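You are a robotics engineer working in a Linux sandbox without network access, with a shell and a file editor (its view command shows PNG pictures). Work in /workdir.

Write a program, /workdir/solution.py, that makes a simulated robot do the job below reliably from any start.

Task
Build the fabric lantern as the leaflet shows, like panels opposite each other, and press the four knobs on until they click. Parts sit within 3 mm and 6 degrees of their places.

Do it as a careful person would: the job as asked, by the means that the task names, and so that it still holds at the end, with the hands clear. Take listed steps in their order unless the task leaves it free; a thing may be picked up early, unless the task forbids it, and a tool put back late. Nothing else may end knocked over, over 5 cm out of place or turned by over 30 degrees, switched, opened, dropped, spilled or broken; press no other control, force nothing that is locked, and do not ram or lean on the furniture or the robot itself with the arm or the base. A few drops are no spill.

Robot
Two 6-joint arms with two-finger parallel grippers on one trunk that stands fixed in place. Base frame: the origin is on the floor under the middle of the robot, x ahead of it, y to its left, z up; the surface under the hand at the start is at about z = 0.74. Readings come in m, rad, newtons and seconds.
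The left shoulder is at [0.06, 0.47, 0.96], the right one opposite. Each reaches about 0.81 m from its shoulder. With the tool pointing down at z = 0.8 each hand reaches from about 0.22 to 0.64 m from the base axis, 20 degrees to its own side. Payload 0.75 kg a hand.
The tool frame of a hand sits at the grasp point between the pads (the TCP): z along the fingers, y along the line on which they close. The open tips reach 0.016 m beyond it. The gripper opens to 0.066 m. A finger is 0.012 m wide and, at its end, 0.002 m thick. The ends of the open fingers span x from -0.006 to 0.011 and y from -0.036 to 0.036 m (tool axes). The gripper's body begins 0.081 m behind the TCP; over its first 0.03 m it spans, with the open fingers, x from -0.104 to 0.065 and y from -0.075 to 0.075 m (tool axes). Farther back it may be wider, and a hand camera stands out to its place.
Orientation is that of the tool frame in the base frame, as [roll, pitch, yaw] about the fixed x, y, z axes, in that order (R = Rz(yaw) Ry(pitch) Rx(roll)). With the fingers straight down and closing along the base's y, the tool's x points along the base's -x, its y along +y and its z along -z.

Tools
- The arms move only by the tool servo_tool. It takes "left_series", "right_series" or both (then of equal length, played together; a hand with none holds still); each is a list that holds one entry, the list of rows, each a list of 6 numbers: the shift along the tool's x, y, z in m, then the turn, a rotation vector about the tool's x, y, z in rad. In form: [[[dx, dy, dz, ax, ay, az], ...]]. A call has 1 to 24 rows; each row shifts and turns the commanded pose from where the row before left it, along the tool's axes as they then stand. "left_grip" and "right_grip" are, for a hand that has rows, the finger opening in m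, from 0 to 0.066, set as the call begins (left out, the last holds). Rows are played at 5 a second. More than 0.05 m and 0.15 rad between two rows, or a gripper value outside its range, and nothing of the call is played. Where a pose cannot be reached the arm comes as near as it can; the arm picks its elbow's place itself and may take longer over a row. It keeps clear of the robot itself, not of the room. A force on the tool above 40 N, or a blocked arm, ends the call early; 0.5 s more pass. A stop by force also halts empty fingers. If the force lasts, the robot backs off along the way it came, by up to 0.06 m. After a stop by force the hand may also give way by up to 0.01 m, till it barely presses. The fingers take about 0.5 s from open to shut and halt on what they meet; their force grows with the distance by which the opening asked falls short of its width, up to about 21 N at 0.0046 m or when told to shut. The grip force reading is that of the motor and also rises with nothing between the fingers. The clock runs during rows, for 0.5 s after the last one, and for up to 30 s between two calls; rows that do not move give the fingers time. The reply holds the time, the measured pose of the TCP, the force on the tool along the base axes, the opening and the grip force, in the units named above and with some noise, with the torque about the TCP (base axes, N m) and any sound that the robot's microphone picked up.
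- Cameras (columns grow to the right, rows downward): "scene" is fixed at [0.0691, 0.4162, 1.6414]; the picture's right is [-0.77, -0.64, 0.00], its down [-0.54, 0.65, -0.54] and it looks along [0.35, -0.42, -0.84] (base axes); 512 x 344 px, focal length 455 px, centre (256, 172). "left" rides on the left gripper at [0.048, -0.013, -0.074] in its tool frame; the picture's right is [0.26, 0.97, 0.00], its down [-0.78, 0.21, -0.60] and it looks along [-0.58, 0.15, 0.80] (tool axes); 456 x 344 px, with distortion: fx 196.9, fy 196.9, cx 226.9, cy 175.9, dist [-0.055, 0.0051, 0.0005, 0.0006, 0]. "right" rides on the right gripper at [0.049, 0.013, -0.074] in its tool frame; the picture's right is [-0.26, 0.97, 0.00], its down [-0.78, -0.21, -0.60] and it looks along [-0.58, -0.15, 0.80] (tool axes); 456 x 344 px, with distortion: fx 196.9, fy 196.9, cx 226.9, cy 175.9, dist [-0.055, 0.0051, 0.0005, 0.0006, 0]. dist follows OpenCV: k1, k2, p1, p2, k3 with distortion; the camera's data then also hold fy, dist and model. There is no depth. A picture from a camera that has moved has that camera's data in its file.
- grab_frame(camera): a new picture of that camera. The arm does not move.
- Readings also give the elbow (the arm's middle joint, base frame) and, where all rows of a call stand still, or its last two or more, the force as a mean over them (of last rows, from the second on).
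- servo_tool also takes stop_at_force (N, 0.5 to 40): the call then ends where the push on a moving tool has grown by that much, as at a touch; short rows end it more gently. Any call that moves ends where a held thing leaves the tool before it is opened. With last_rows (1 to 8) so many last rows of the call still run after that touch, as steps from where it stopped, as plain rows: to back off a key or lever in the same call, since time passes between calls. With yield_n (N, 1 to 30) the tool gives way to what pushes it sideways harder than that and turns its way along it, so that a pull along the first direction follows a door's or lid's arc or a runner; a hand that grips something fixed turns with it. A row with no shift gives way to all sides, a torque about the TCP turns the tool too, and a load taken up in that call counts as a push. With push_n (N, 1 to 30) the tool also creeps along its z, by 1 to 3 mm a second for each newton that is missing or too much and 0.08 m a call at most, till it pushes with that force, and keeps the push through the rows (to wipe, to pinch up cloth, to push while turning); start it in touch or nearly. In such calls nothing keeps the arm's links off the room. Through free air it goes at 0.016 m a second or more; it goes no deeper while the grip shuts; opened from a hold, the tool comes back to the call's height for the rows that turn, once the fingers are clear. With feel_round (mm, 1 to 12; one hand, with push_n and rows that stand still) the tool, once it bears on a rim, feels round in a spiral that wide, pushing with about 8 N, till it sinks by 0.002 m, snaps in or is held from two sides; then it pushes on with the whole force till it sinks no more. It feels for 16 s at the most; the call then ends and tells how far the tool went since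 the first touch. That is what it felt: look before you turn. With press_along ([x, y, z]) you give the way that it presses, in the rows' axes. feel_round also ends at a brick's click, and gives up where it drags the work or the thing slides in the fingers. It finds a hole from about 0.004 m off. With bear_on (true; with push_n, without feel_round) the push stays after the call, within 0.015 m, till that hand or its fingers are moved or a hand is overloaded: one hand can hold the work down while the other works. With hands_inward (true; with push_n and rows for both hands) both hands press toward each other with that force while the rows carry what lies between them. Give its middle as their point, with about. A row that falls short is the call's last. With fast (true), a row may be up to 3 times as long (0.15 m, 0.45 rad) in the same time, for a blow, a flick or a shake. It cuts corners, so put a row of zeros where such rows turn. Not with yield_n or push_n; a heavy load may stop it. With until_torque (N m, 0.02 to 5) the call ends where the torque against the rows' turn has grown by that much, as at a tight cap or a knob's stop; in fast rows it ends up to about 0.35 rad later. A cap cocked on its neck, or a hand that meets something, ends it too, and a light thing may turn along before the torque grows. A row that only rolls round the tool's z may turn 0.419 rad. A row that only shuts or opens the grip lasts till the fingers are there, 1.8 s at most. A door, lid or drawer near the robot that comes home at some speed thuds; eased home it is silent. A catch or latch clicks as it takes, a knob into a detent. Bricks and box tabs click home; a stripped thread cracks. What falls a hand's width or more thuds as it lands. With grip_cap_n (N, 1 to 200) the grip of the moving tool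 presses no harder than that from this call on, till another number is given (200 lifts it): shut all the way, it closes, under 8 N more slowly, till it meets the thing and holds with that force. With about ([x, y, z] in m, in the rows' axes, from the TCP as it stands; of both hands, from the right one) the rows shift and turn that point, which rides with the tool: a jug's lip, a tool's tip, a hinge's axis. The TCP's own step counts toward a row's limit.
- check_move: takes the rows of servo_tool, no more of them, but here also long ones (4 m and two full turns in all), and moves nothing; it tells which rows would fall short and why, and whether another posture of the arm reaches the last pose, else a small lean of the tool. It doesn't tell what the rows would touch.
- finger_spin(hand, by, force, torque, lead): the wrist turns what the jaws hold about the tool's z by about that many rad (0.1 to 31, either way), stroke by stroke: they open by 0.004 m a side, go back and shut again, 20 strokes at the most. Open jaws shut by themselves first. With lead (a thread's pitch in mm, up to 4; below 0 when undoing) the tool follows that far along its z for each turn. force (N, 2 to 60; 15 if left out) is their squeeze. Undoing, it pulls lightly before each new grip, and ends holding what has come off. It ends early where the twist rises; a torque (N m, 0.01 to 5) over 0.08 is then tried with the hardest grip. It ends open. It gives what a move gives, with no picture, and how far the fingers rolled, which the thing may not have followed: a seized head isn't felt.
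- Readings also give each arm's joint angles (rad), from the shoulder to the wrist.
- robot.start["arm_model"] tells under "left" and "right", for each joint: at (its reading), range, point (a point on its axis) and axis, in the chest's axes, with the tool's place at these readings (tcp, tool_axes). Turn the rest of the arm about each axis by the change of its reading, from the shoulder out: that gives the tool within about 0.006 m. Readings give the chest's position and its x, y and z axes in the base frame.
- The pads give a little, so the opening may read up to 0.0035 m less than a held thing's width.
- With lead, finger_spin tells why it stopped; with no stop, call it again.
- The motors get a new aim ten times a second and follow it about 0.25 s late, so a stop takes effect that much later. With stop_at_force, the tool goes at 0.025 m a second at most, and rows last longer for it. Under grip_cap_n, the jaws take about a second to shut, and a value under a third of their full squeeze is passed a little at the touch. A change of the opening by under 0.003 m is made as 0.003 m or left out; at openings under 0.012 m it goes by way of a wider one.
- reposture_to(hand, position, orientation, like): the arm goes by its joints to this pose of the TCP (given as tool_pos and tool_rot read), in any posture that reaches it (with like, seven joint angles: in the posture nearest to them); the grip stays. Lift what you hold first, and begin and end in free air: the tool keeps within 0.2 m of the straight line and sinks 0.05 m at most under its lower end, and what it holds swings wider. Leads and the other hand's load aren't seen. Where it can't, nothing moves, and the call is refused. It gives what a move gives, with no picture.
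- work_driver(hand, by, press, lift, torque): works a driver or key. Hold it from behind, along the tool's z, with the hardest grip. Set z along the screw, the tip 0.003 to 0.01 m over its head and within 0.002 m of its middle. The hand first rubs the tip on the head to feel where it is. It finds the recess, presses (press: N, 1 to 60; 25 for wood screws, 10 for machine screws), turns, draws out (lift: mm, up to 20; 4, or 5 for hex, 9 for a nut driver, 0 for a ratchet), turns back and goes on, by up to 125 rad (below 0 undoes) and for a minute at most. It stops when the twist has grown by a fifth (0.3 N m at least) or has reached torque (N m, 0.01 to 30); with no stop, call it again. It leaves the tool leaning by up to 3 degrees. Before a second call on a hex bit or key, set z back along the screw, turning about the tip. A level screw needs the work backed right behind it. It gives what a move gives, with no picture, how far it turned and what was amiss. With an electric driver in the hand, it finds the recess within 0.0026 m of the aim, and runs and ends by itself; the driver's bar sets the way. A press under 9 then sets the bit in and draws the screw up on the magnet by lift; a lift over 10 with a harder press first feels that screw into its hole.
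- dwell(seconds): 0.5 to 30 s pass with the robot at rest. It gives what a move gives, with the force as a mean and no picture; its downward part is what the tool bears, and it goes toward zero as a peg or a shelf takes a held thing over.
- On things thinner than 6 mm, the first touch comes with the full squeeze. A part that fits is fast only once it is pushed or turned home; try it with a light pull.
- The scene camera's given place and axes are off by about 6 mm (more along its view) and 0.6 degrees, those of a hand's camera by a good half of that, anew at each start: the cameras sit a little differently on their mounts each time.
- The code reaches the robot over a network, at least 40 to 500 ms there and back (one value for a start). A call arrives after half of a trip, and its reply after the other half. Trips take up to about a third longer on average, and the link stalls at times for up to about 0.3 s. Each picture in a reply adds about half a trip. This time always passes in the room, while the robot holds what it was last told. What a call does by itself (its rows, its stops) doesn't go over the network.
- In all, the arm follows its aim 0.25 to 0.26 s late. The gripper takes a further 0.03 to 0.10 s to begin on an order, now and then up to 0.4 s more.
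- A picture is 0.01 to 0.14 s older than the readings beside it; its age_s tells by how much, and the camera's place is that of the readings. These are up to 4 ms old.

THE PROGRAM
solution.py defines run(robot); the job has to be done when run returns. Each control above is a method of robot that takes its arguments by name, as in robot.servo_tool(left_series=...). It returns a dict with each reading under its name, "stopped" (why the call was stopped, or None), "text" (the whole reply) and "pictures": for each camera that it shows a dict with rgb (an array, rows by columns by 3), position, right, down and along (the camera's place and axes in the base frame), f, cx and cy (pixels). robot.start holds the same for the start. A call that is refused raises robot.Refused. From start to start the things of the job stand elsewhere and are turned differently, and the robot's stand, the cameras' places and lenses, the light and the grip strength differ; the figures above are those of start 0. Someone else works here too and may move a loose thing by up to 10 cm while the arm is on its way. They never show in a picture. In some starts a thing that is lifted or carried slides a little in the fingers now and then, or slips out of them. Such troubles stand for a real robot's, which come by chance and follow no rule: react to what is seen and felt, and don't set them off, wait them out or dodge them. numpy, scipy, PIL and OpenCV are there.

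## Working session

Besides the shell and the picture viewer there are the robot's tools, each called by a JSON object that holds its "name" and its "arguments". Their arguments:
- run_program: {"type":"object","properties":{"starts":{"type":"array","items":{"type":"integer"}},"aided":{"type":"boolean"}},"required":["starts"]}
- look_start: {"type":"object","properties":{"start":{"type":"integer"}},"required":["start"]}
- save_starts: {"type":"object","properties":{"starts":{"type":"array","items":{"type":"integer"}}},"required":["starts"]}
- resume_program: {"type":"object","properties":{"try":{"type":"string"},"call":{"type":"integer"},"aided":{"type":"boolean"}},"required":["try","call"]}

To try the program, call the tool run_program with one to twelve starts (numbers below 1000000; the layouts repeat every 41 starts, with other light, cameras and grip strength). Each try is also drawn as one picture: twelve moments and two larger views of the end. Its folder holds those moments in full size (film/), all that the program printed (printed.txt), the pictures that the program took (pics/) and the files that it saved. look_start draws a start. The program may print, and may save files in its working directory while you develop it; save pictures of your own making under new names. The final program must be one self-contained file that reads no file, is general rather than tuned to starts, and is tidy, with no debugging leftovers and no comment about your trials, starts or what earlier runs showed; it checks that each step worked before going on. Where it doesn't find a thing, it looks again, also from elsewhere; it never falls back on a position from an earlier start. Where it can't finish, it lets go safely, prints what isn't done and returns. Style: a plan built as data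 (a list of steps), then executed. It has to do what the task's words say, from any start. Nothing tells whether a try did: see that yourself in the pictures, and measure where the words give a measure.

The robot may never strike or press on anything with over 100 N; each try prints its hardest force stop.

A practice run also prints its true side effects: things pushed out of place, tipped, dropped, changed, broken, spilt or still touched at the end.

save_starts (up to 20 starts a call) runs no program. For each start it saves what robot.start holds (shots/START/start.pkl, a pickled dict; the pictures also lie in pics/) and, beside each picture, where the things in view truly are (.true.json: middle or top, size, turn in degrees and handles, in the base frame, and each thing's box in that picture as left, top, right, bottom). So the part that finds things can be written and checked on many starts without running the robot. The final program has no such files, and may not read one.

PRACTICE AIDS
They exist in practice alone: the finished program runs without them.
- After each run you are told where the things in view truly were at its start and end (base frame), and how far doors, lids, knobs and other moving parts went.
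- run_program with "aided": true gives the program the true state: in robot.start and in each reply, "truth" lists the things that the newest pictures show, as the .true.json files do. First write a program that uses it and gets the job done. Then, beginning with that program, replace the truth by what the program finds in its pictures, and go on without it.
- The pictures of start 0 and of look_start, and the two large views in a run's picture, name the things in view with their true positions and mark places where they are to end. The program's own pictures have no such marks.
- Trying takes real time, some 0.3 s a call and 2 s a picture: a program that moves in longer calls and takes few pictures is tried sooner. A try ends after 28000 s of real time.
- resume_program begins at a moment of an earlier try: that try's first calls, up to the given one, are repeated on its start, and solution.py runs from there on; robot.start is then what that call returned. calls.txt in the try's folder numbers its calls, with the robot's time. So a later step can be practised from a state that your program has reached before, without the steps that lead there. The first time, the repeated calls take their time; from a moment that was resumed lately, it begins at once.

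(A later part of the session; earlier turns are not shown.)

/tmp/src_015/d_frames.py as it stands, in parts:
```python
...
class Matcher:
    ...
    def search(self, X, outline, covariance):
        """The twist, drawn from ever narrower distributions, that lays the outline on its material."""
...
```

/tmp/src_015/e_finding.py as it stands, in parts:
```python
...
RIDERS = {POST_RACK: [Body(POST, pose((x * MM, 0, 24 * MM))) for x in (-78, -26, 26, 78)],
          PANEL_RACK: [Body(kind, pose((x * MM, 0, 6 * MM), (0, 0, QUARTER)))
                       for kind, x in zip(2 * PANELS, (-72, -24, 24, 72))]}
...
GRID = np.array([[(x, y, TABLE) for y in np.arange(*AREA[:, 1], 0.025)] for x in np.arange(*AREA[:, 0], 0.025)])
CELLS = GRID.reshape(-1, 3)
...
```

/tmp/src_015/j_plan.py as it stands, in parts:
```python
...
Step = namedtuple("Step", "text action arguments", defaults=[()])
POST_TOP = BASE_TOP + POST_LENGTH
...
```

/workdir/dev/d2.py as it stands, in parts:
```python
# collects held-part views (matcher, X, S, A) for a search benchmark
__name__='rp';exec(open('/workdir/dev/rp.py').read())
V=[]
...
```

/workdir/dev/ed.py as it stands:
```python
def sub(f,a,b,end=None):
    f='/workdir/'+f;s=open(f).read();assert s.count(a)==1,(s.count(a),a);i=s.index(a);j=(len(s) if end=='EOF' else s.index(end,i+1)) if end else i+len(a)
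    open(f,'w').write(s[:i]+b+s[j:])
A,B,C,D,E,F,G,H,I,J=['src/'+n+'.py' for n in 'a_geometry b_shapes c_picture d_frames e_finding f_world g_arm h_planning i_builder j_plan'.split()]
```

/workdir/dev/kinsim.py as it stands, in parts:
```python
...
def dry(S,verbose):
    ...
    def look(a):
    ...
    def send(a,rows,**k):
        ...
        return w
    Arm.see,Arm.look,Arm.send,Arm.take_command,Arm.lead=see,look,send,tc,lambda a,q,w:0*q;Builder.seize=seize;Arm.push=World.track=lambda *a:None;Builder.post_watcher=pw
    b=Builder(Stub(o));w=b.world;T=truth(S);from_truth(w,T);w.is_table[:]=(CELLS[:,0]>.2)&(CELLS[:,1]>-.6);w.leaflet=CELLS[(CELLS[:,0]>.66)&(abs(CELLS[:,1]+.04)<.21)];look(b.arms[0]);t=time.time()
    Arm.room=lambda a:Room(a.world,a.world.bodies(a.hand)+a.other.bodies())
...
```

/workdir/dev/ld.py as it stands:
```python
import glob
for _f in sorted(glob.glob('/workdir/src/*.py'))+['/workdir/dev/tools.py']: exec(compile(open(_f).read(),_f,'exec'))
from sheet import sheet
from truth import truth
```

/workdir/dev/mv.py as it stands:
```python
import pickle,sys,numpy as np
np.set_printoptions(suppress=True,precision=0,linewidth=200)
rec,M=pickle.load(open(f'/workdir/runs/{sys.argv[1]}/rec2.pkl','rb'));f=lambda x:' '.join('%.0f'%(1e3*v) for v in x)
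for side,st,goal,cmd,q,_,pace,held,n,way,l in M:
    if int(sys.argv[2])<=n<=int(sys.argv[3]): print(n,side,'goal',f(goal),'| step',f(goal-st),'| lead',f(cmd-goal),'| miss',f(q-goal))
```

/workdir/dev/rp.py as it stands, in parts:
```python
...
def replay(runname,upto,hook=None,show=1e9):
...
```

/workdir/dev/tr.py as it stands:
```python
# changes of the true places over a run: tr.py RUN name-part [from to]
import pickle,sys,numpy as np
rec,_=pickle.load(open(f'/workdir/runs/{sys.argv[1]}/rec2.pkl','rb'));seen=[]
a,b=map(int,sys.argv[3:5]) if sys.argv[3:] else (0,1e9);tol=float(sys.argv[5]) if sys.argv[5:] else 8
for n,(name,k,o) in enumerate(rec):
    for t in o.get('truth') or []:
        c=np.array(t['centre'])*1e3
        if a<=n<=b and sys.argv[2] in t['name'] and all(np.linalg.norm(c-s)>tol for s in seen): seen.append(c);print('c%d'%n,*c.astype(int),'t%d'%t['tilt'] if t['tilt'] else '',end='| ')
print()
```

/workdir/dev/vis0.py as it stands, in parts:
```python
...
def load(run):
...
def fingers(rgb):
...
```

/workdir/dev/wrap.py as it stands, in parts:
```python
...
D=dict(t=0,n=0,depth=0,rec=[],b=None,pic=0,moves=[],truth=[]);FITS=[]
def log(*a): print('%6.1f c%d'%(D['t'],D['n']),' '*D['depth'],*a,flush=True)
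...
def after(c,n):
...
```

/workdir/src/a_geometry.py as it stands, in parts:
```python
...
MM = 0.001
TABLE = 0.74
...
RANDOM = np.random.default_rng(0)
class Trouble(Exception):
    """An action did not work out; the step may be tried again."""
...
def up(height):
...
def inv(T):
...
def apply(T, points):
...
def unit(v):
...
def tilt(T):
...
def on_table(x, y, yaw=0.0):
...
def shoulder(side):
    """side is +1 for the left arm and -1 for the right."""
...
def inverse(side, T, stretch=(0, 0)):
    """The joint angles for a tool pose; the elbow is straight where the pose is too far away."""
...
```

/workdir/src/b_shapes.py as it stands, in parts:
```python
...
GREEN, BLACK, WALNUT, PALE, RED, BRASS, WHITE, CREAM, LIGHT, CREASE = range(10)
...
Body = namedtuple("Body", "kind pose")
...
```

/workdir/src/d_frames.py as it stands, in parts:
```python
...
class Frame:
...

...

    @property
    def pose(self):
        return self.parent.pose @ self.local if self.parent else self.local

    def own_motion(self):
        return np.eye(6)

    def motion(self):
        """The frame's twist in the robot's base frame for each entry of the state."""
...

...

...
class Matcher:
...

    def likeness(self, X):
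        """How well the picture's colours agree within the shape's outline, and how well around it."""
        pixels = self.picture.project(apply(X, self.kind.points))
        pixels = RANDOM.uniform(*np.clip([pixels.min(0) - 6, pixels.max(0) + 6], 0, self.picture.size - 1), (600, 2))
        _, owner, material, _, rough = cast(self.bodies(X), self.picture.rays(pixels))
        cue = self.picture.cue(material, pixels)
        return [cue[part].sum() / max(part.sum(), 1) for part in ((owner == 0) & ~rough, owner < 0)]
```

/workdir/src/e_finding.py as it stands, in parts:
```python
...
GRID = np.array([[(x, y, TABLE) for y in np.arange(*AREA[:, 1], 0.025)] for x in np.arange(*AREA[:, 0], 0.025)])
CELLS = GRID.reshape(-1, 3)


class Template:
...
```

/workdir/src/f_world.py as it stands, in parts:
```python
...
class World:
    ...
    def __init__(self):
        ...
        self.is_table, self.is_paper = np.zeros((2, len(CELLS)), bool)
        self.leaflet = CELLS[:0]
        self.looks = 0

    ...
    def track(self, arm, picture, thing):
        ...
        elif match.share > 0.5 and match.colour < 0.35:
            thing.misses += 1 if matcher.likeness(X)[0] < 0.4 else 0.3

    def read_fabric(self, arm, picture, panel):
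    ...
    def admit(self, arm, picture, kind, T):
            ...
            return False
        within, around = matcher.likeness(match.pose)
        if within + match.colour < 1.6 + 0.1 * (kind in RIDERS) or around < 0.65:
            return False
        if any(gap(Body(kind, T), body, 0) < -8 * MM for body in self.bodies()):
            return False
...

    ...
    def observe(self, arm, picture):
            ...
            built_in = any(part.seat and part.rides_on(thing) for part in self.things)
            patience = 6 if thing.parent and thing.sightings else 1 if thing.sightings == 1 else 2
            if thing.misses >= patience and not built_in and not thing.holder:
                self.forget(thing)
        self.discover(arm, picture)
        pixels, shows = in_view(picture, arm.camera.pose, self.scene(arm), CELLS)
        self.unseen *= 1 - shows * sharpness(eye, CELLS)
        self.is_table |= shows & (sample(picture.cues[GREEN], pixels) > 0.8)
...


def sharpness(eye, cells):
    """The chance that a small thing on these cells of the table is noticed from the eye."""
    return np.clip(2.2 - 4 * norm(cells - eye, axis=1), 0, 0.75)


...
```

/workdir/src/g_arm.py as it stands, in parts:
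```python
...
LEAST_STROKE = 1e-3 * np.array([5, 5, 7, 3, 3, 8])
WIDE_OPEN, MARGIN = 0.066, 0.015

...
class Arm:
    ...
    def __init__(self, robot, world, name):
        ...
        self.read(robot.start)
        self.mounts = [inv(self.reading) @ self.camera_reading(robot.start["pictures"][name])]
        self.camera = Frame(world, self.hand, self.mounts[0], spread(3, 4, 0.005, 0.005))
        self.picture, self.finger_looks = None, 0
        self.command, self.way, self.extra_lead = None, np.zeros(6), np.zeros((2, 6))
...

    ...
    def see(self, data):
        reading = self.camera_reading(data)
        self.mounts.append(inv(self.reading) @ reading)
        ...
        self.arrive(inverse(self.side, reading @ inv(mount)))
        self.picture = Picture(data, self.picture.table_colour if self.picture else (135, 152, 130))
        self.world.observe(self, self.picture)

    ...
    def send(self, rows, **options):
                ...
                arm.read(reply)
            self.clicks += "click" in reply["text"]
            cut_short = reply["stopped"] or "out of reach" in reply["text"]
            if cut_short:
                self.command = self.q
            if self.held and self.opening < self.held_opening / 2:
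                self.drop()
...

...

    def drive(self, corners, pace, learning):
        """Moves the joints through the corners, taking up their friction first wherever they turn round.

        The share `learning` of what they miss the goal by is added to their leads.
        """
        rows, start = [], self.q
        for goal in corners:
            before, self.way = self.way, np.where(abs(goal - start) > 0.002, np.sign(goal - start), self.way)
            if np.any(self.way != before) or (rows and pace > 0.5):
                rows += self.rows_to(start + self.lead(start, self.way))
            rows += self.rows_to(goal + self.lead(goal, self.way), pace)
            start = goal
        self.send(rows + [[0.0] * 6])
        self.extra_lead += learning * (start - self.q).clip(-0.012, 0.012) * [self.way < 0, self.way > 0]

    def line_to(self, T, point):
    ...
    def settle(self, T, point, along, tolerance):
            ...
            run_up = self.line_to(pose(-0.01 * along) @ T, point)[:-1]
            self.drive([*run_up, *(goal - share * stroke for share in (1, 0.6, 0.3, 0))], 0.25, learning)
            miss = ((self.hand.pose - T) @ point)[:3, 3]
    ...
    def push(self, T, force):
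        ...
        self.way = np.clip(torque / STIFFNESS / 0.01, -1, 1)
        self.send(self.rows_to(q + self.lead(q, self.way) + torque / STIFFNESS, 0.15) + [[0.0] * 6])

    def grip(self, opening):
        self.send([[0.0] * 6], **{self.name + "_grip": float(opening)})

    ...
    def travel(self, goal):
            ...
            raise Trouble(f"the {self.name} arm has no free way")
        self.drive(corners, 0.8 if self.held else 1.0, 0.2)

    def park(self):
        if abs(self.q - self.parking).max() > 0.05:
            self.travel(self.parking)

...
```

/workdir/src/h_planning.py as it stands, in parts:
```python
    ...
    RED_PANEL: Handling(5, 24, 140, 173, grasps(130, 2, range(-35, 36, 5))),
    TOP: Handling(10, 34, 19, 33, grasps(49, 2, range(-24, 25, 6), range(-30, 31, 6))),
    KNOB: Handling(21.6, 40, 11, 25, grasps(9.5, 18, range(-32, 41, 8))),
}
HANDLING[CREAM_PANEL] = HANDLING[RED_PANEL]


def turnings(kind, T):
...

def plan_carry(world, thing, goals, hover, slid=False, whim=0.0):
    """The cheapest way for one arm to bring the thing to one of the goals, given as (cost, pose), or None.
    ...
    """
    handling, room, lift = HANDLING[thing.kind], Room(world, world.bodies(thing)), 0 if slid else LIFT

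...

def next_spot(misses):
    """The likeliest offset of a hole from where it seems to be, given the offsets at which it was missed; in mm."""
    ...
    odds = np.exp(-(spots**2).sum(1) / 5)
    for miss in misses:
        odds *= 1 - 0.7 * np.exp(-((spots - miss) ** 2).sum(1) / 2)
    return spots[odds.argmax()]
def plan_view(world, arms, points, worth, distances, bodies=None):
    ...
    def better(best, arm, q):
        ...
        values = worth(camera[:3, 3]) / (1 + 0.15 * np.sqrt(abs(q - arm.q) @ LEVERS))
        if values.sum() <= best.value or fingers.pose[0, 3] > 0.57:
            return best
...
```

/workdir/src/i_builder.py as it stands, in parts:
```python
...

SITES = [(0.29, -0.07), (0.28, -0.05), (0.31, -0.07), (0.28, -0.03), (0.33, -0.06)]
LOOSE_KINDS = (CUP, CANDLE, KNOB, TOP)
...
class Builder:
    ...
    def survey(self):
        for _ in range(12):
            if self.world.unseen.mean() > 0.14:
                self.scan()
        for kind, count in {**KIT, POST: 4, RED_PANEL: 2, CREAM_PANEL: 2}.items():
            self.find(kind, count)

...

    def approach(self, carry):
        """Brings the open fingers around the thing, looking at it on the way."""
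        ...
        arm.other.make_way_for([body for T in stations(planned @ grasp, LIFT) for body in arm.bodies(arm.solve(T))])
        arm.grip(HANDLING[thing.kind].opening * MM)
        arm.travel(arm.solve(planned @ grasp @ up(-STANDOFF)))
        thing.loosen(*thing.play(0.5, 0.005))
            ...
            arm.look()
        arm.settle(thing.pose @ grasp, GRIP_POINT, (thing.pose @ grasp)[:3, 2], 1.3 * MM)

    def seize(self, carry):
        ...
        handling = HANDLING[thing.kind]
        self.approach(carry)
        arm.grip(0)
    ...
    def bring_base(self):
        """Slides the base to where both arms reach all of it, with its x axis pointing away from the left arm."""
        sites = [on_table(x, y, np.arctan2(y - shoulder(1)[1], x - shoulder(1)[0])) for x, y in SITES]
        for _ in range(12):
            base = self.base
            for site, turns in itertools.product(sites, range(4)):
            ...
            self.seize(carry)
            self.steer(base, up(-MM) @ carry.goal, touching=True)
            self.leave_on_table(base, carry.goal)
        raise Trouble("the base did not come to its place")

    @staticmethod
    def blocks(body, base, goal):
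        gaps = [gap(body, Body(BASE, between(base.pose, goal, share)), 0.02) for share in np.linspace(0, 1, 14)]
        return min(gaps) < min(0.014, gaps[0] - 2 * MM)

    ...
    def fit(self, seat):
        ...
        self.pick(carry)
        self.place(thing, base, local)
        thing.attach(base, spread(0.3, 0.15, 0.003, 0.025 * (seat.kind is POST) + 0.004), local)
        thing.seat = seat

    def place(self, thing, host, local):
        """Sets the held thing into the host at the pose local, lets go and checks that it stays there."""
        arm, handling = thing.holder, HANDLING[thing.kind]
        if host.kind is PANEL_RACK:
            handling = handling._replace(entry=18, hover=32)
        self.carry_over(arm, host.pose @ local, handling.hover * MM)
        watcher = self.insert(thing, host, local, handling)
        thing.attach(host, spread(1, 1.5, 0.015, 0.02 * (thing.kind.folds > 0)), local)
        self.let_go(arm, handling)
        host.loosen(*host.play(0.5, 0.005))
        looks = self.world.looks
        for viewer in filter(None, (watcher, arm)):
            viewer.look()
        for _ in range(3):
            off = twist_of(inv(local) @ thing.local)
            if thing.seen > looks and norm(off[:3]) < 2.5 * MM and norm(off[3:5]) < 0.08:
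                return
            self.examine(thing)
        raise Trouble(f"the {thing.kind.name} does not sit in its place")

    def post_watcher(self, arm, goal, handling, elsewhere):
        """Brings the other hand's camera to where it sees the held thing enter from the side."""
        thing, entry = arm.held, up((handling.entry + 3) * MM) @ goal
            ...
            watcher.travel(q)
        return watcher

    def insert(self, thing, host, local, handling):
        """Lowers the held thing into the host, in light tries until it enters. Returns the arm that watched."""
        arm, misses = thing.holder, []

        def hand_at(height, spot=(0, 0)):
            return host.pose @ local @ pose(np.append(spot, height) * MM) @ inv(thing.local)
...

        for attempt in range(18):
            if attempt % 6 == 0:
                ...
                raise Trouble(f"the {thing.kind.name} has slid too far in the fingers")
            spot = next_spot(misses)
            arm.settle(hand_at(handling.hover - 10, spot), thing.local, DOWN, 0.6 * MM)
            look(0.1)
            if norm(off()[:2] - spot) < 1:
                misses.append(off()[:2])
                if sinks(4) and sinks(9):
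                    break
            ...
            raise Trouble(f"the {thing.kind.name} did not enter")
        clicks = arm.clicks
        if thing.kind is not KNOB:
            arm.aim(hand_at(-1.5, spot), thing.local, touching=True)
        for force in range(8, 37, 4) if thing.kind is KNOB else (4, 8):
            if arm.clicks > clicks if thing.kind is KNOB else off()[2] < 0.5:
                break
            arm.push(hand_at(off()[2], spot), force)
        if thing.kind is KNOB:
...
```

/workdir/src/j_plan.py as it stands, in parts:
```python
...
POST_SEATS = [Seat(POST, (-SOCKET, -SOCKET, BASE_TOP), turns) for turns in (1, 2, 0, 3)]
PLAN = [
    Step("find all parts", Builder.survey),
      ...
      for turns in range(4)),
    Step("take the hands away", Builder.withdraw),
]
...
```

View /workdir/v/a.png

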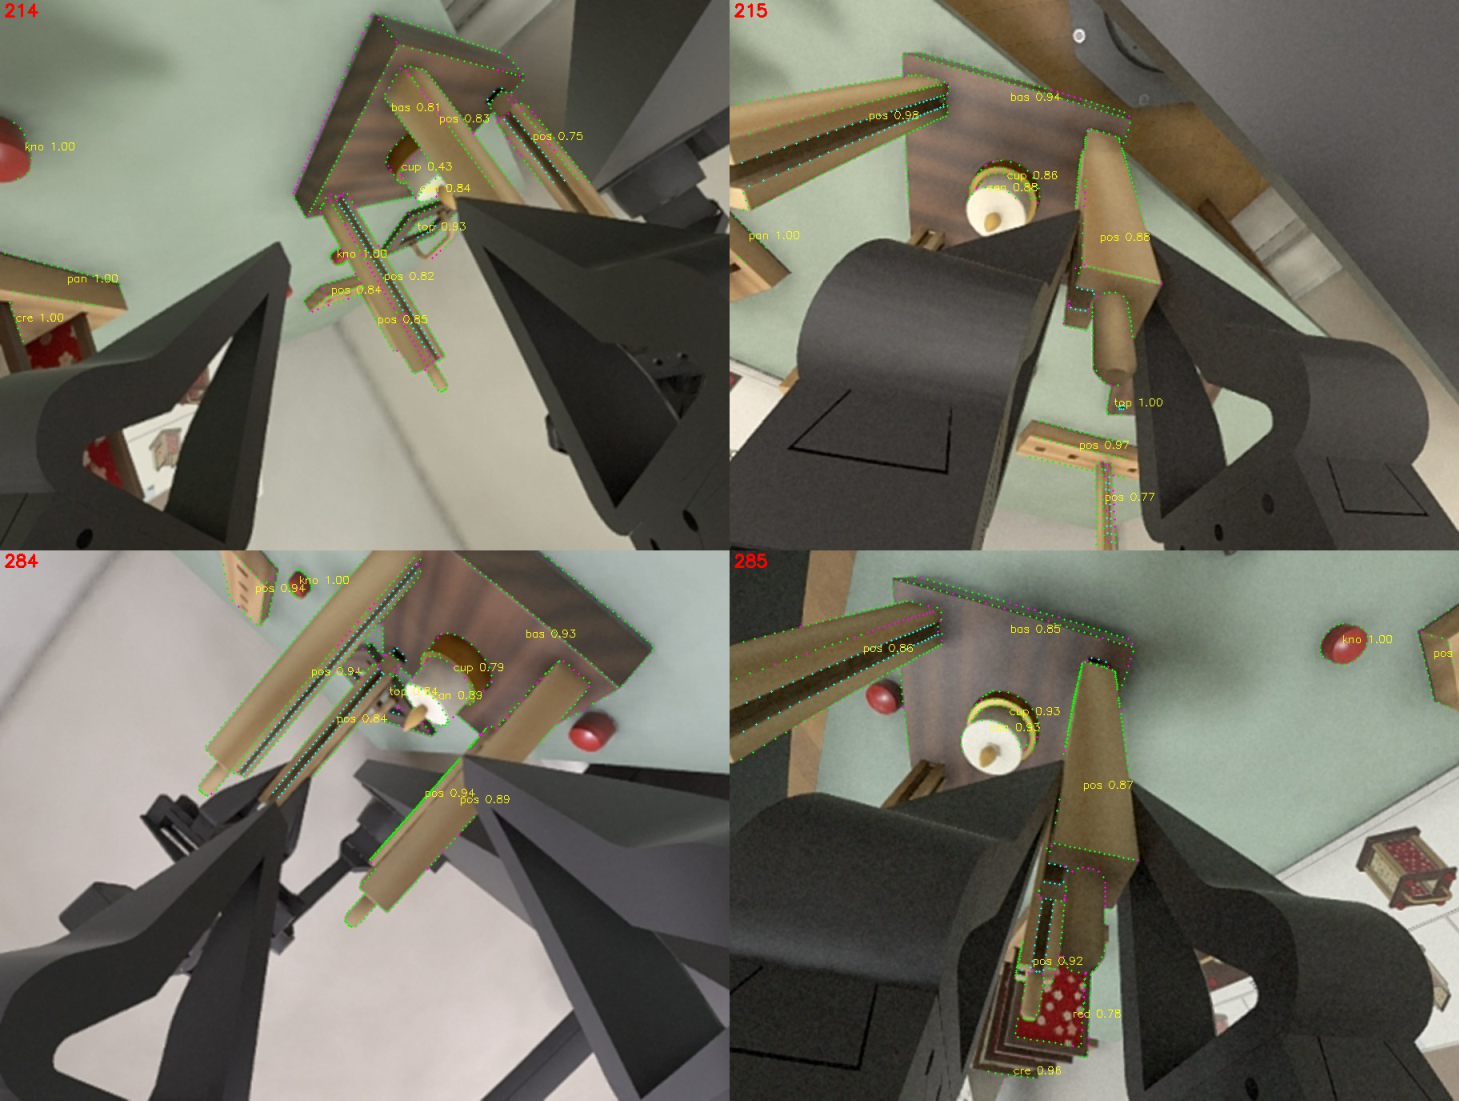

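```bash
cd /workdir && export OMP_NUM_THREADS=1 && cat > dev/bias.py <<'EOF'
import sys,glob,re,pickle,numpy as np
from scipy.spatial.transform import Rotation
from scipy.optimize import minimize
from scipy.special import ndtr
np.set_printoptions(suppress=True,precision=2,linewidth=200);R=[]
for d in sum((sorted(glob.glob('/workdir/runs/%s*'%a)) for a in sys.argv[1:]),[]):
    rec,_=pickle.load(open(d+'/rec2.pkl','rb'));on=False
    for l in open(d+'/log.txt'):
        w=l.split()
        if '>insert' in l: on=w[3].startswith('post') and 'base' in l
        if '>let_go' in l or '>put_back' in l: on=False
        if 'out of reach' in l: break
        if on and 'OFF' in l:
            o=[float(x) for x in re.search(r'OFF \[(.*?)\]',l)[1].split()]
            if w[2]=='again': a=o;fresh=True
            elif w[2]=='move':
                if fresh and a[2]<24 and int(w[4])<7 and o[2]<16.8:
                    r=rec[int(w[1][1:])][2];h={'l':'left','r':'right'}[w[3]];p=np.array(r[h+'_tool_pos'])
                    t=min((t for t in r['truth'] if 'post' in t['name']),key=lambda t:np.linalg.norm(t['centre']-p));z=np.exp(1j*np.radians(t['yaw']))
                    x=Rotation.from_euler('xyz',r[h+'_tool_rot']).as_matrix()[:,0]@[1,1j,0];rad=(p-[.06,.47 if h=='left' else -.47,0])@[1,1j,0]
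                    v=(a[0]+1j*a[1])*z;dv=(o[0]+1j*o[1])*z-v;R.append((v/z,v/x*abs(x),v/rad*abs(rad),v,dv/rad*abs(rad),16-o[2]>2.2))
                fresh=False
R=np.array(R);ok=R[:,-1].real>0;print(len(R),ok.mean())
for s in (ok,~ok): print('drift r,t',np.round(R[s,4].mean(),2),R[s,4].real.std().round(2),R[s,4].imag.std().round(2))
for k,n in enumerate(('post','tool','radial','world')):
    def nll(p):
        f=lambda u:ndtr((p[2]-u)/p[3])-ndtr((-p[2]-u)/p[3]);P=(f(R[:,k].real-p[0])*f(R[:,k].imag-p[1])).clip(1e-4,1-1e-4);return -np.log(np.where(ok,P,1-P)).sum()
    r=minimize(nll,[0,0,1.2,.8],method='Nelder-Mead');print(n,r.x,round(r.fun,1))
EOF
python dev/bias.py 021; cat dev/dims.py | head -40
```

```text
48 0.3541666666666667
drift r,t (0.39+0.64j) 0.81 0.89
drift r,t (1.62+0.27j) 1.42 0.61
post [-1.06 -0.29  1.31  1.  ] 28.2
tool [0.92 0.49 1.3  1.  ] 27.6
radial [-0.79 -0.8   1.05  0.5 ] 21.9
world [-0.97  0.42  1.01  0.43] 21.4
from t1 import *
from scipy.spatial import cKDTree
V=pickle.load(open('/tmp/views.pkl','rb'))
M={'base':(lambda w,h,r,s,b:[Solid(WALNUT,box(w,w,0,h,bevel=b),holes=[lathe((r,18),(r,h),sides=24),*(box(s,s,7,h,at) for at in CORNERS)])],[68,24,23,6.4,.3]),
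'cup':(lambda r,h,i,c:[Solid(BRASS,lathe((r-c,0),(r,c),(r,h),sides=24),holes=[lathe((i,3),(i,h),sides=24)])],[22,20,19,1.5]),
'candle':(lambda r,h,c:[Solid(WHITE,lathe((r-c,0),(r,c),(r,h),sides=24)),CANDLE.solids[1]],[18,40,1.2]),
'knob':(lambda r,h,a,b:[Solid(RED,lathe((r-a,0),(r,2),(r,h),(6,b),(1,18)))],[11,14,1,17]),
'top frame':(lambda w,h,i,r:[Solid(WALNUT,box(w,w,0,h),holes=[box(i,i,0,h),*(lathe((r,0),(r,h),at=at,sides=12) for at in CORNERS)]),*TOP.solids[1:]],[68,8,37,5]),
'post':(lambda w,h,g,d,r,p,t:[Solid(PALE,box(w,w,0,h),holes=[box(d/2,g,0,h,(w-d/2,0)),box(g,d/2,0,h,(0,w-d/2))]),POST.solids[1],Solid(PALE,lathe((r,h),(r,p),(t,159),sides=12))],[9,140,3,4.5,4,155,2.5]),
'panel':(lambda w,t,h,f,g,b:[Solid(WALNUT,box(w,t,0,h,bevel=b),holes=[box(w-f,t,g,h-g)]),Solid(FAB,box(w-f,.5,g,h-g))],[45,2.5,139,8,8,.5]),
'frame':(lambda x,r,h,r2:[TOP.solids[0],*(Solid(PALE,lathe((r,13),(r,36),at=(k*x,0),sides=12)) for k in(-1,1)),Solid(PALE,lathe((r2,-34),(r2,34),at=(h,0),sides=12)[:,::-1])],[50,5,51,5]),
'post rack':(lambda a,b,h:[Solid(PALE,box(a,b,0,h))],[105,30,24]),'panel rack':(lambda a,b,h:[Solid(PALE,box(a,b,0,h))],[100,55,24])}
ims=[]
for nm in sys.argv[1:] or M:
    f,x=M[nm];x=np.array(x,float);C=[]
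    for v in V:
        for i,ok in enumerate(v['ok']):
            b=v['bodies'][i]
            if b.kind.name.endswith(nm):
                m=[f_[1] for f_ in v['fits'] if f_[0].name==b.kind.name and norm(f_[1].pose[:3,3]-b.pose[:3,3])<.002]
                if m and m[0].share>.5 and m[0].quality>.45: C.append((norm(apply(b.pose,b.kind.middle)),v,i))
    C=sorted(C,key=lambda c:c[0])[:30];C=[(Picture(v['data'],np.array([135,152,130])),v,i) for _,v,i in C];X={}
    for it in range(5):
        A=np.eye(len(x))*.5;g=np.zeros(len(x));Q=[];R=[];KS={}
        for FAB in(RED,CREAM): KS[FAB]=[Kind(nm,1,*f(*(x+e))) for e in np.vstack([0*x,.002*np.eye(len(x))])]
        for n,(p,v,i) in enumerate(C):
            b=v['bodies'][i];ks=KS[CREAM if 'cream' in b.kind.name else RED];oth=v['bodies'][:i]+v['bodies'][i+1:];upw=v['cam'][2,:3]
            S=np.diag(spread(1,.5,.004,.01*(b.kind.folds>0)+1e-6)**2);mt=Matcher(p,upw,ks[0],oth);FITS.clear();m=mt.fit(b.pose,S)
            if not m: continue
            o=mt.outline(m.pose);px,nr=mt.place(m.pose,*o[:2]);d,st=p.find_edges(px,nr,o.materials,3 if it<2 else 1.5);J=[]
            for k in ks[1:]:
                P=Matcher(p,upw,k,oth).outline(m.pose).points;ds,j=cKDTree(P).query(o.points);J.append(((p.project(apply(m.pose,P[j]))-px)*nr).sum(1)/.002*(ds<1e-5))
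            J=np.array(J).T;B=mt.slopes(m.pose,o.points,nr);w=st**2/(st**2+225)/(1+(d/(2 if it<2 else .6))**2)**2*4
            Pi=np.linalg.inv(S);Z=np.linalg.inv(B.T*w@B+Pi);JB=J.T*w@B
            A+=J.T*w@J-JB@Z@JB.T;g+=J.T@(w*d)-JB@Z@(B.T@(w*d)-Pi@twist_of(inv(b.pose)@m.pose));Q.append(m.quality);R.append(np.median(abs(d[st>0])))
            if it==4 and n in(0,2,5):
                c=px.mean(0);r=int(max(20,abs(px-c).max()*1.15));sc=max(2,int(170/r));im=overlay(v['rgb'],FITS,sc,False);ims.append(cv2.resize(cv2.getRectSubPix(im,(2*r*sc,2*r*sc),tuple(c*sc)),(300,300),interpolation=cv2.INTER_AREA))
        x=np.maximum(x+np.linalg.solve(A,g),.05)
    print(nm,x,np.sqrt(np.diag(np.linalg.inv(A))),'q %.2f res %.2f'%(np.mean(Q),np.mean(R)))
sheet(ims,6,'/workdir/v/a.png')
```

```bash
cd /workdir && export OMP_NUM_THREADS=1 && grep -h "FOUND kno" runs/021_start4/log.txt runs/021_start5/log.txt | sed 's/  */ /g' | tr '\n' '|'; cat > dev/d7.py <<'EOF'
__name__='rp';exec(open('/workdir/dev/rp.py').read())
@after(World,'admit')
def _(f,s,arm,p,kind,T):
    n=len(FITS);r=f(s,arm,p,kind,T)
    if D['n']>int(sys.argv[2]) and FITS[n:]:
        m=FITS[-1][1];print(D['n'],kind.name,(T[:3,3]*1e3).round(),r,'q %.2f col %.2f sh %.2f'%(m.quality,m.colour,m.share),np.round(s.matcher(arm,p,kind).likeness(m.pose),2).tolist())
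    return r
replay(sys.argv[1],int(sys.argv[3]))
EOF
python dev/d7.py 021_start4 78 200 | head -20
```

```text
 0.0 c0 FOUND knob[ 291. -101. 749.] tilt 0| 0.0 c0 FOUND knob[305. -42. 749.] tilt 0| 0.0 c0 FOUND knob[432. 82. 749.] tilt 0| 0.0 c0 FOUND knob[ 483. -145. 749.] tilt 0| 208.8 c92 FOUND knob[ 446. -184. 749.] tilt 0| 0.0 c0 FOUND knob[270. 156. 749.] tilt 0| 0.0 c0 FOUND knob[371. 49. 749.] tilt 0| 0.0 c0 FOUND knob[ 395. -116. 749.] tilt 0| 0.0 c0 FOUND knob[ 574. -231. 749.] tilt 0| 230.7 c103 FOUND knob[370. 52. 749.] tilt 0| 622.0 c330 FOUND knob[ 495. -186. 749.] tilt 0|92 knob [ 447. -182.  740.] True q 1.00 col 1.00 sh 0.94 [0.0, 0.82]
```

```bash
cd /workdir && export OMP_NUM_THREADS=1
python - <<'EOF'
exec(open('dev/ed.py').read())
# perception
sub(D,"    def likeness(self, X):",'''    def likeness(self, X):
        """How well the colours agree: within the outline, around it, and within it if the shape were gone."""
        pixels = self.picture.project(apply(X, self.kind.points))
        pixels = RANDOM.uniform(*np.clip([pixels.min(0) - 6, pixels.max(0) + 6], 0, self.picture.size - 1), (600, 2))
        rays = self.picture.rays(pixels)
        _, owner, material, _, rough = cast(self.bodies(X), rays)
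        there, gone = self.picture.cue(material, pixels), self.picture.cue(cast(self.others, rays)[2], pixels)
        within = (owner == 0) & ~rough
        return [cue[part].sum() / max(part.sum(), 1) for cue, part in ((there, within), (there, owner < 0), (gone, within))]
''','EOF')
sub(F,"""            thing.misses += 1 if matcher.likeness(X)[0] < 0.4 else 0.3
""","""            there, _, gone = matcher.likeness(X)
            thing.misses += 2 if gone > there + 0.5 else 0.5 if there < 0.4 else 0.2
""")
sub(F,"within, around = matcher","within, around, _ = matcher")
sub(F,"""        if any(gap(Body(kind, T), body, 0) < -8 * MM for body in self.bodies()):""",
"""        if any(gap(Body(kind, T), t.body, 0) < -8 * MM or norm(t.middle - about[:3, 3]) < 0.018 for t in self.things):""")
sub(F,"""            patience = 6 if thing.parent and thing.sightings else 1 if thing.sightings == 1 else 2
""","""            in_rack = thing.kind in RIDERS or thing.parent
            patience = min(1 + 2 * thing.sightings, 6) if in_rack else min(thing.sightings, 2)
""")
sub(F,"""        pixels, shows = in_view(picture, arm.camera.pose, self.scene(arm), CELLS)
        self.unseen *= 1 - shows * sharpness(eye, CELLS)""","""        self.map_table(arm, picture)

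    def map_table(self, arm, picture):
        pixels, shows = in_view(picture, arm.camera.pose, self.scene(arm), BRINK.reshape(-1, 3))
        votes = (sample(picture.cues[GREEN], pixels) - 0.3) * shows / cdist(BRINK.reshape(-1, 3), [arm.camera.pose[:3, 3]])[:, 0] ** 2
        self.brink_votes = 0.95 * self.brink_votes + votes.reshape(len(BRINK), -1).sum(1)
        pixels, shows = in_view(picture, arm.camera.pose, self.scene(arm), CELLS)
        self.unseen *= 1 - shows * sharpness(arm.camera.pose[:3, 3], CELLS)""")
sub(F,"""

def sharpness(""",'''
    @property
    def table_edge(self):
        """The x at which the table begins."""
        return BRINK[np.cumsum(self.brink_votes - 1e-6).argmin(), 0, 0]


def sharpness(''')
sub(F,"""        self.leaflet = CELLS[:0]
""","""        self.leaflet, self.brink_votes = CELLS[:0], np.zeros(len(BRINK))
""")
sub(E,"""CELLS = GRID.reshape(-1, 3)
""","""CELLS = GRID.reshape(-1, 3)
BRINK = np.array([[(x, y, TABLE) for y in np.arange(-0.25, 0.15, 0.025)] for x in np.arange(0.2, 0.34, 0.004)])
""")
# arm
sub(G,"        self.mounts = [inv","""        self.mount = inv(self.reading) @ self.camera_reading(robot.start["pictures"][name])
        self.camera = Frame(world, self.hand, self.mount, spread(3, 4, 0.005, 0.005))
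""","        self.picture, self.finger_looks")
sub(G,"        reading = self.camera_reading(data)","""        self.arrive(inverse(self.side, self.camera_reading(data) @ inv(self.mount)))
""","        self.picture = Picture(")
sub(G,"""            self.clicks += "click" in reply["text"]
""","""            self.clicks += "snap" in reply["text"] or "click" in reply["text"]
            cut_short = reply["stopped"] or "out of reach" in reply["text"]
            if cut_short:
                self.take_command()
""","            if self.held and self.opening")
sub(G,"""        self.drive(corners, 0.8 if self.held else 1.0, 0.2)
""","""        self.drive(corners, 0.8 if self.held else 1.0, 0.2)
        if np.sort(abs(self.q - goal))[-2] > 0.04:
            self.take_command()
            self.drive([goal], 0.25, 0)
""")
sub(G,"    def drive(self, corners, pace, learning):","    def drive(self, corners, pace, learning, exact=False):")
sub(G,"""        The share `learning` of what they miss the goal by is added to their leads.
""","""        The share `learning` of what they miss the goal by is added to their leads. After an exact move,
        the lead is taken off the joints that bear no weight, since they would creep on.
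""")
sub(G,"""        self.send(rows + [[0.0] * 6])
        self.extra_lead += learning * (start - self.q).clip(-0.012, 0.012) * [self.way < 0, self.way > 0]
""","""        way = self.way
        if exact:
            self.way = way * [0, 1, 1, 1, 1, 0]
            rows += [STILL] * 2 + self.rows_to(start + self.lead(start, self.way))
        self.send(rows + [STILL])
        self.extra_lead += learning * (start - self.q).clip(-0.012, 0.012) * [way < 0, way > 0]
""")
sub(G,"(1, 0.6, 0.3, 0))], 0.25, learning)","(1, 0.6, 0.3, 0))], 0.25, learning, exact=True)")
sub(G,"0.15) + [[0.0] * 6])","0.15) + [STILL])")
sub(G,"self.send([[0.0] * 6], **","self.send([STILL], **")
sub(G,"WIDE_OPEN, MARGIN = 0.066, 0.015","MARGIN = 0.015\nSTILL = [0.0] * 6")
# planning
sub(H,"grasps(49, 2,","grasps(44, 2,")
sub(H,"""HANDLING[CREAM_PANEL] = HANDLING[RED_PANEL]
""","""HANDLING[CREAM_PANEL] = HANDLING[RED_PANEL]
PRESSING = Handling(0, 0, 0, 0, grasps(20.4, 18, range(-18, 19, 6), range(-12, 13, 12)))
""")
sub(H,"hover, slid=False, whim=0.0):","hover, slid=False, whim=0.0, handling=None):")
sub(H,"handling, room, lift = HANDLING[thing.kind],","handling, room, lift = handling or HANDLING[thing.kind],")
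sub(H,"or fingers.pose[0, 3] > 0.57:","or fingers.pose[0, 3] > 0.57 or camera[0, 3] < 0.15:")
# builder
sub(I,"SITES = [(0.29, -0.07), (0.28, -0.05), (0.31, -0.07), (0.28, -0.03), (0.33, -0.06)]","SITES = [(0.07, -0.07), (0.065, -0.05), (0.09, -0.07), (0.065, -0.03), (0.11, -0.06)]\nKNOB_TRAVEL = 4.5")
sub(I,"""        sites = [on_table(x, y, np.arctan2(y - shoulder(1)[1], x - shoulder(1)[0])) for x, y in SITES]
        for _ in range(12):
""","""        for _ in range(12):
            self.survey()
            places = np.add(SITES, (max(self.world.table_edge, 0.22), 0))
            sites = [on_table(x, y, np.arctan2(y - shoulder(1)[1], x - shoulder(1)[0])) for x, y in places]
""")
sub(I,"""            self.steer(base, up(-MM) @ carry.goal, touching=True)
            self.leave_on_table(base, carry.goal)
""","""            for thing in self.world.all(*LOOSE_KINDS):
                if any(gap(thing.body, Body(BASE, T), 0.11) < 0.11 for T in lane):
                    thing.misses = 1
            self.survey()
            if not any(self.blocks(thing.body, base, carry.goal, 5 * MM) for thing in self.world.all(*LOOSE_KINDS)):
                self.steer(base, up(-2.5 * MM) @ carry.goal, touching=True)
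            self.put_back(base)
""")
sub(I,"def blocks(body, base, goal):","def blocks(body, base, goal, margin=0.014):")
sub(I,"min(0.014, gaps[0]","min(margin, gaps[0]")
sub(I,"""        self.place(thing, base, local)
        thing.attach(base, spread(0.3, 0.15, 0.003, 0.025 * (seat.kind is POST) + 0.004), local)
        thing.seat = seat
""",'''        self.place(thing, base, local)
        thing.attach(base, spread(0.3, 0.15 + (seat.kind is KNOB), 0.003, 0.025 * (seat.kind is POST) + 0.004), local)
        thing.seat = seat

    def press(self, seat):
        """Presses a knob home with the shut fingertips, ever harder until it clicks."""
        knob, base = self.part_in(seat), self.base
        carry = plan_carry(self.world, knob, [(0, knob.pose)], LIFT, whim=self.whim, handling=PRESSING)
        if carry is None:
            raise Trouble("there is no way to press the knob")
        arm, clicks = carry.arm, carry.arm.clicks
        self.approach(carry._replace(grasp=up(4 * MM) @ carry.grasp), PRESSING)
        on_knob = knob.pose @ carry.grasp
        arm.aim(up(-MM) @ on_knob, touching=True)
        for force in range(10, 27, 4):
            arm.push(up((arm.hand.pose - on_knob)[2, 3]) @ on_knob, force)
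            if arm.clicks > clicks:
                break
        arm.aim(up(LIFT) @ on_knob, touching=True)
        arm.grip(HANDLING[KNOB].opening * MM)
        knob.attach(base, spread(0.4, 3, 0.003, 0), up(-KNOB_TRAVEL * MM) @ seat.local)
        if arm.clicks == clicks:
            self.examine(knob)
            if knob.seen < self.world.looks or (seat.local - knob.local)[2, 3] < 0.7 * KNOB_TRAVEL * MM:
                raise Trouble("the knob did not click")
''')
sub(I,"    def approach(self, carry):","    def approach(self, carry, handling):")
sub(I,"""        arm.grip(HANDLING[thing.kind].opening * MM)
        arm.travel(""","""        arm.grip((handling.opening or 30) * MM)
        arm.travel(""")
sub(I,"""        arm.settle(thing.pose @ grasp, GRIP_POINT""","""        if not handling.opening:
            arm.grip(0)
        arm.settle(thing.pose @ grasp, GRIP_POINT""")
sub(I,"self.approach(carry)","self.approach(carry, handling)")
sub(I,"        clicks = arm.clicks\n        if thing.kind is not KNOB:","""        if thing.kind is not KNOB:
            arm.aim(hand_at(-1.5, spot), thing.local, touching=True)
            for force in (4, 8):
                if off()[2] > 0.5:
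                    arm.push(hand_at(off()[2], spot), force)
""","        return watcher\n\n    def recover")
sub(I,"""            spot = next_spot(misses)
""","""            inward = unit(apply(inv(host.pose @ local), shoulder(arm.side))[:2])
            spot = next_spot(0.6 * inward, misses)
""")
sub(I,"""                misses.append(off()[:2])
                if sinks(4)""","""                spot = off()[:2]
                misses.append(spot)
                if sinks(4)""")
sub(I,"for attempt in range(18):","for attempt in range(24):")
sub(I,'''in light tries until it enters. Returns the arm that watched."""''','''in light tries until it enters. Returns the arm that watched.

        A touch from below pushes the hand outward, so the aim is a little toward the shoulder.
        """''')
sub(H,"def next_spot(misses):",'''def next_spot(guess, misses):
    """The likeliest place of a hole near the guess, given the places at which it was missed; in mm."""
    spots = guess + list(itertools.product(np.linspace(-4, 4, 33), repeat=2))
    odds = np.exp(-((spots - guess) ** 2).sum(1) / 4)
''',"    for miss in misses")
sub(H,"odds *= 1 - 0.7 * np.exp(-((spots - miss) ** 2).sum(1) / 2)","odds *= 1 - 0.7 * np.exp(-((spots - miss) ** 2).sum(1) / 1.5)")
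sub(H,"Handling(21.6, 40, 11, 25,","Handling(21.6, 40, 6.5, 20.5,")
sub(J,"""    *(Step(f"press knob {turns + 1} on\"""","""    *(Step(text.format(number), action, [seat]) for number, seat in enumerate(KNOB_SEATS, 1)
      for text, action in (("set knob {} on its pin", Builder.fit), ("press knob {} until it clicks", Builder.press))),
""","""    Step("take the hands""")
sub(J,"PLAN = [","KNOB_SEATS = [Seat(KNOB, (-SOCKET, -SOCKET, POST_TOP + PLATE + KNOB_TRAVEL), turns) for turns in range(4)]\nPLAN = [")
EOF
python - <<'EOF'
exec(open('dev/ed.py').read())
K='dev/kinsim.py'
sub(K,"w.is_table[:]=(CELLS[:,0]>.2)","e=min(pickle.load(open('/workdir/dev/edges.pkl','rb'))[S]);e=e if e<1 else .2;World.table_edge=e;w.is_table[:]=(CELLS[:,0]>e)")
sub(K,"Arm.push=World.track=lambda *a:None;","World.track=lambda *a:None;Builder.survey=lambda b:look(b.arms[0]);Arm.push=lambda a,*r:(setattr(a,'clicks',a.clicks+1),log.append('P%s%.0f'%(a.name[0].upper(),180-np.degrees(tilt(a.hand.pose)))));")
EOF
cp /tmp/edges.pkl dev/; (python dev/kinsim.py 1 27 33 15 9 2>&1 | tail -5) > /tmp/k1.txt & python dev/kinsim.py 38 23 26 14 13 2>&1 | tail -5; wait; cat /tmp/k1.txt
```

```text
38 46s L130 T744 cup:R0/2 kno:R0/4 kno:R0/4 kno:R0/4 bas:R24/2 cup:R0/2 can:L20/2 pos:L35/3 pos:L30/2 pos:L20/4 pos:L10/4 red:R5/0 red:R15/1 cre:R0/0 cre:R35/6 top:L24/2 kno:R0/2 PR0 kno:R0/2 PR0 kno:R0/2 PR6 kno:R8/4
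23 25s L39 T212 can:R0/1 kno:R0/4 kno:R0/5 bas:L8/1 cup:R10/4 can:R0/1 pos:L40/5 FAIL stand post 2 in its socket: there is no way to move the post
26 17s L45 T204 kno:R0/4 bas:L8/4 cup:R0/2 can:R20/2 pos:L40/5 pos:L25/3 pos:L30/3 FAIL stand post 4 in its socket: there is no way to move the post
14 35s L93 T511 bas:R0/1 cup:R10/5 can:R0/1 kno:R0/4 pos:L25/3 pos:L25/2 pos:L5/1 pos:L5/0 red:R0/0 red:R10/1 cre:R0/0 cre:R20/2 top:L25/2 kno:R0/2
13 47s L125 T704 can:R0/1 kno:R8/6 bas:R0/1 cup:R0/2 can:R0/1 kno:R0/4 pos:L25/3 pos:L25/2 pos:L5/1 pos:L5/0 red:R0/0 red:R10/1 cre:R0/0 cre:R15/2 top:L18/2 kno:R0/2 PR0 kno:R0/2 PR0 kno:L24/8 PR0 kno:L8/3
1 59s L126 T703 cup:R0/2 kno:R16/8 kno:R0/5 bas:R26/6 cup:R0/2 can:R0/1 pos:L30/3 pos:L30/2 pos:L10/3 pos:L10/1 red:R5/0 red:R15/1 cre:R0/0 cre:R25/4 top:L25/2 kno:R0/2 PR0 kno:R0/2 PR0 kno:R8/3 PR6 kno:L8/3
27 46s L122 T696 kno:R0/4 kno:R8/5 bas:R16/2 cup:R0/2 can:R10/2 pos:L30/3 pos:L30/2 pos:L10/3 pos:L10/1 red:R5/0 red:R15/1 cre:R0/0 cre:R30/4 top:L24/2 kno:R0/2 PR0 kno:R0/2 PR0 kno:R8/3 PR6 kno:L8/3
33 79s L130 T743 cup:R0/2 kno:R0/4 kno:R0/4 kno:R16/7 bas:L24/4 cup:R0/2 can:L10/2 pos:L30/3 pos:L30/2 pos:L15/3 pos:L10/2 red:R5/0 red:R15/1 cre:R0/0 cre:R30/4 top:L25/2 kno:R0/2 PR0 kno:R0/2 PR0 kno:R0/2 PR6 kno:L8/3
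15 55s L129 T729 can:R0/1 cup:R20/4 kno:R8/5 bas:R0/0 cup:R0/2 can:R0/1 kno:R16/6 pos:L25/3 pos:L25/3 pos:L5/1 pos:L0/1 red:R0/0 red:R10/1 cre:R0/0 cre:R20/2 top:L25/2 kno:R0/2 PR0 kno:R0/2 PR0 kno:L32/9 PR0 kno:L8/3
9 5s L6 T16 bas:R0/1 FAIL set the cup into the base: there is no way to move the cup
```

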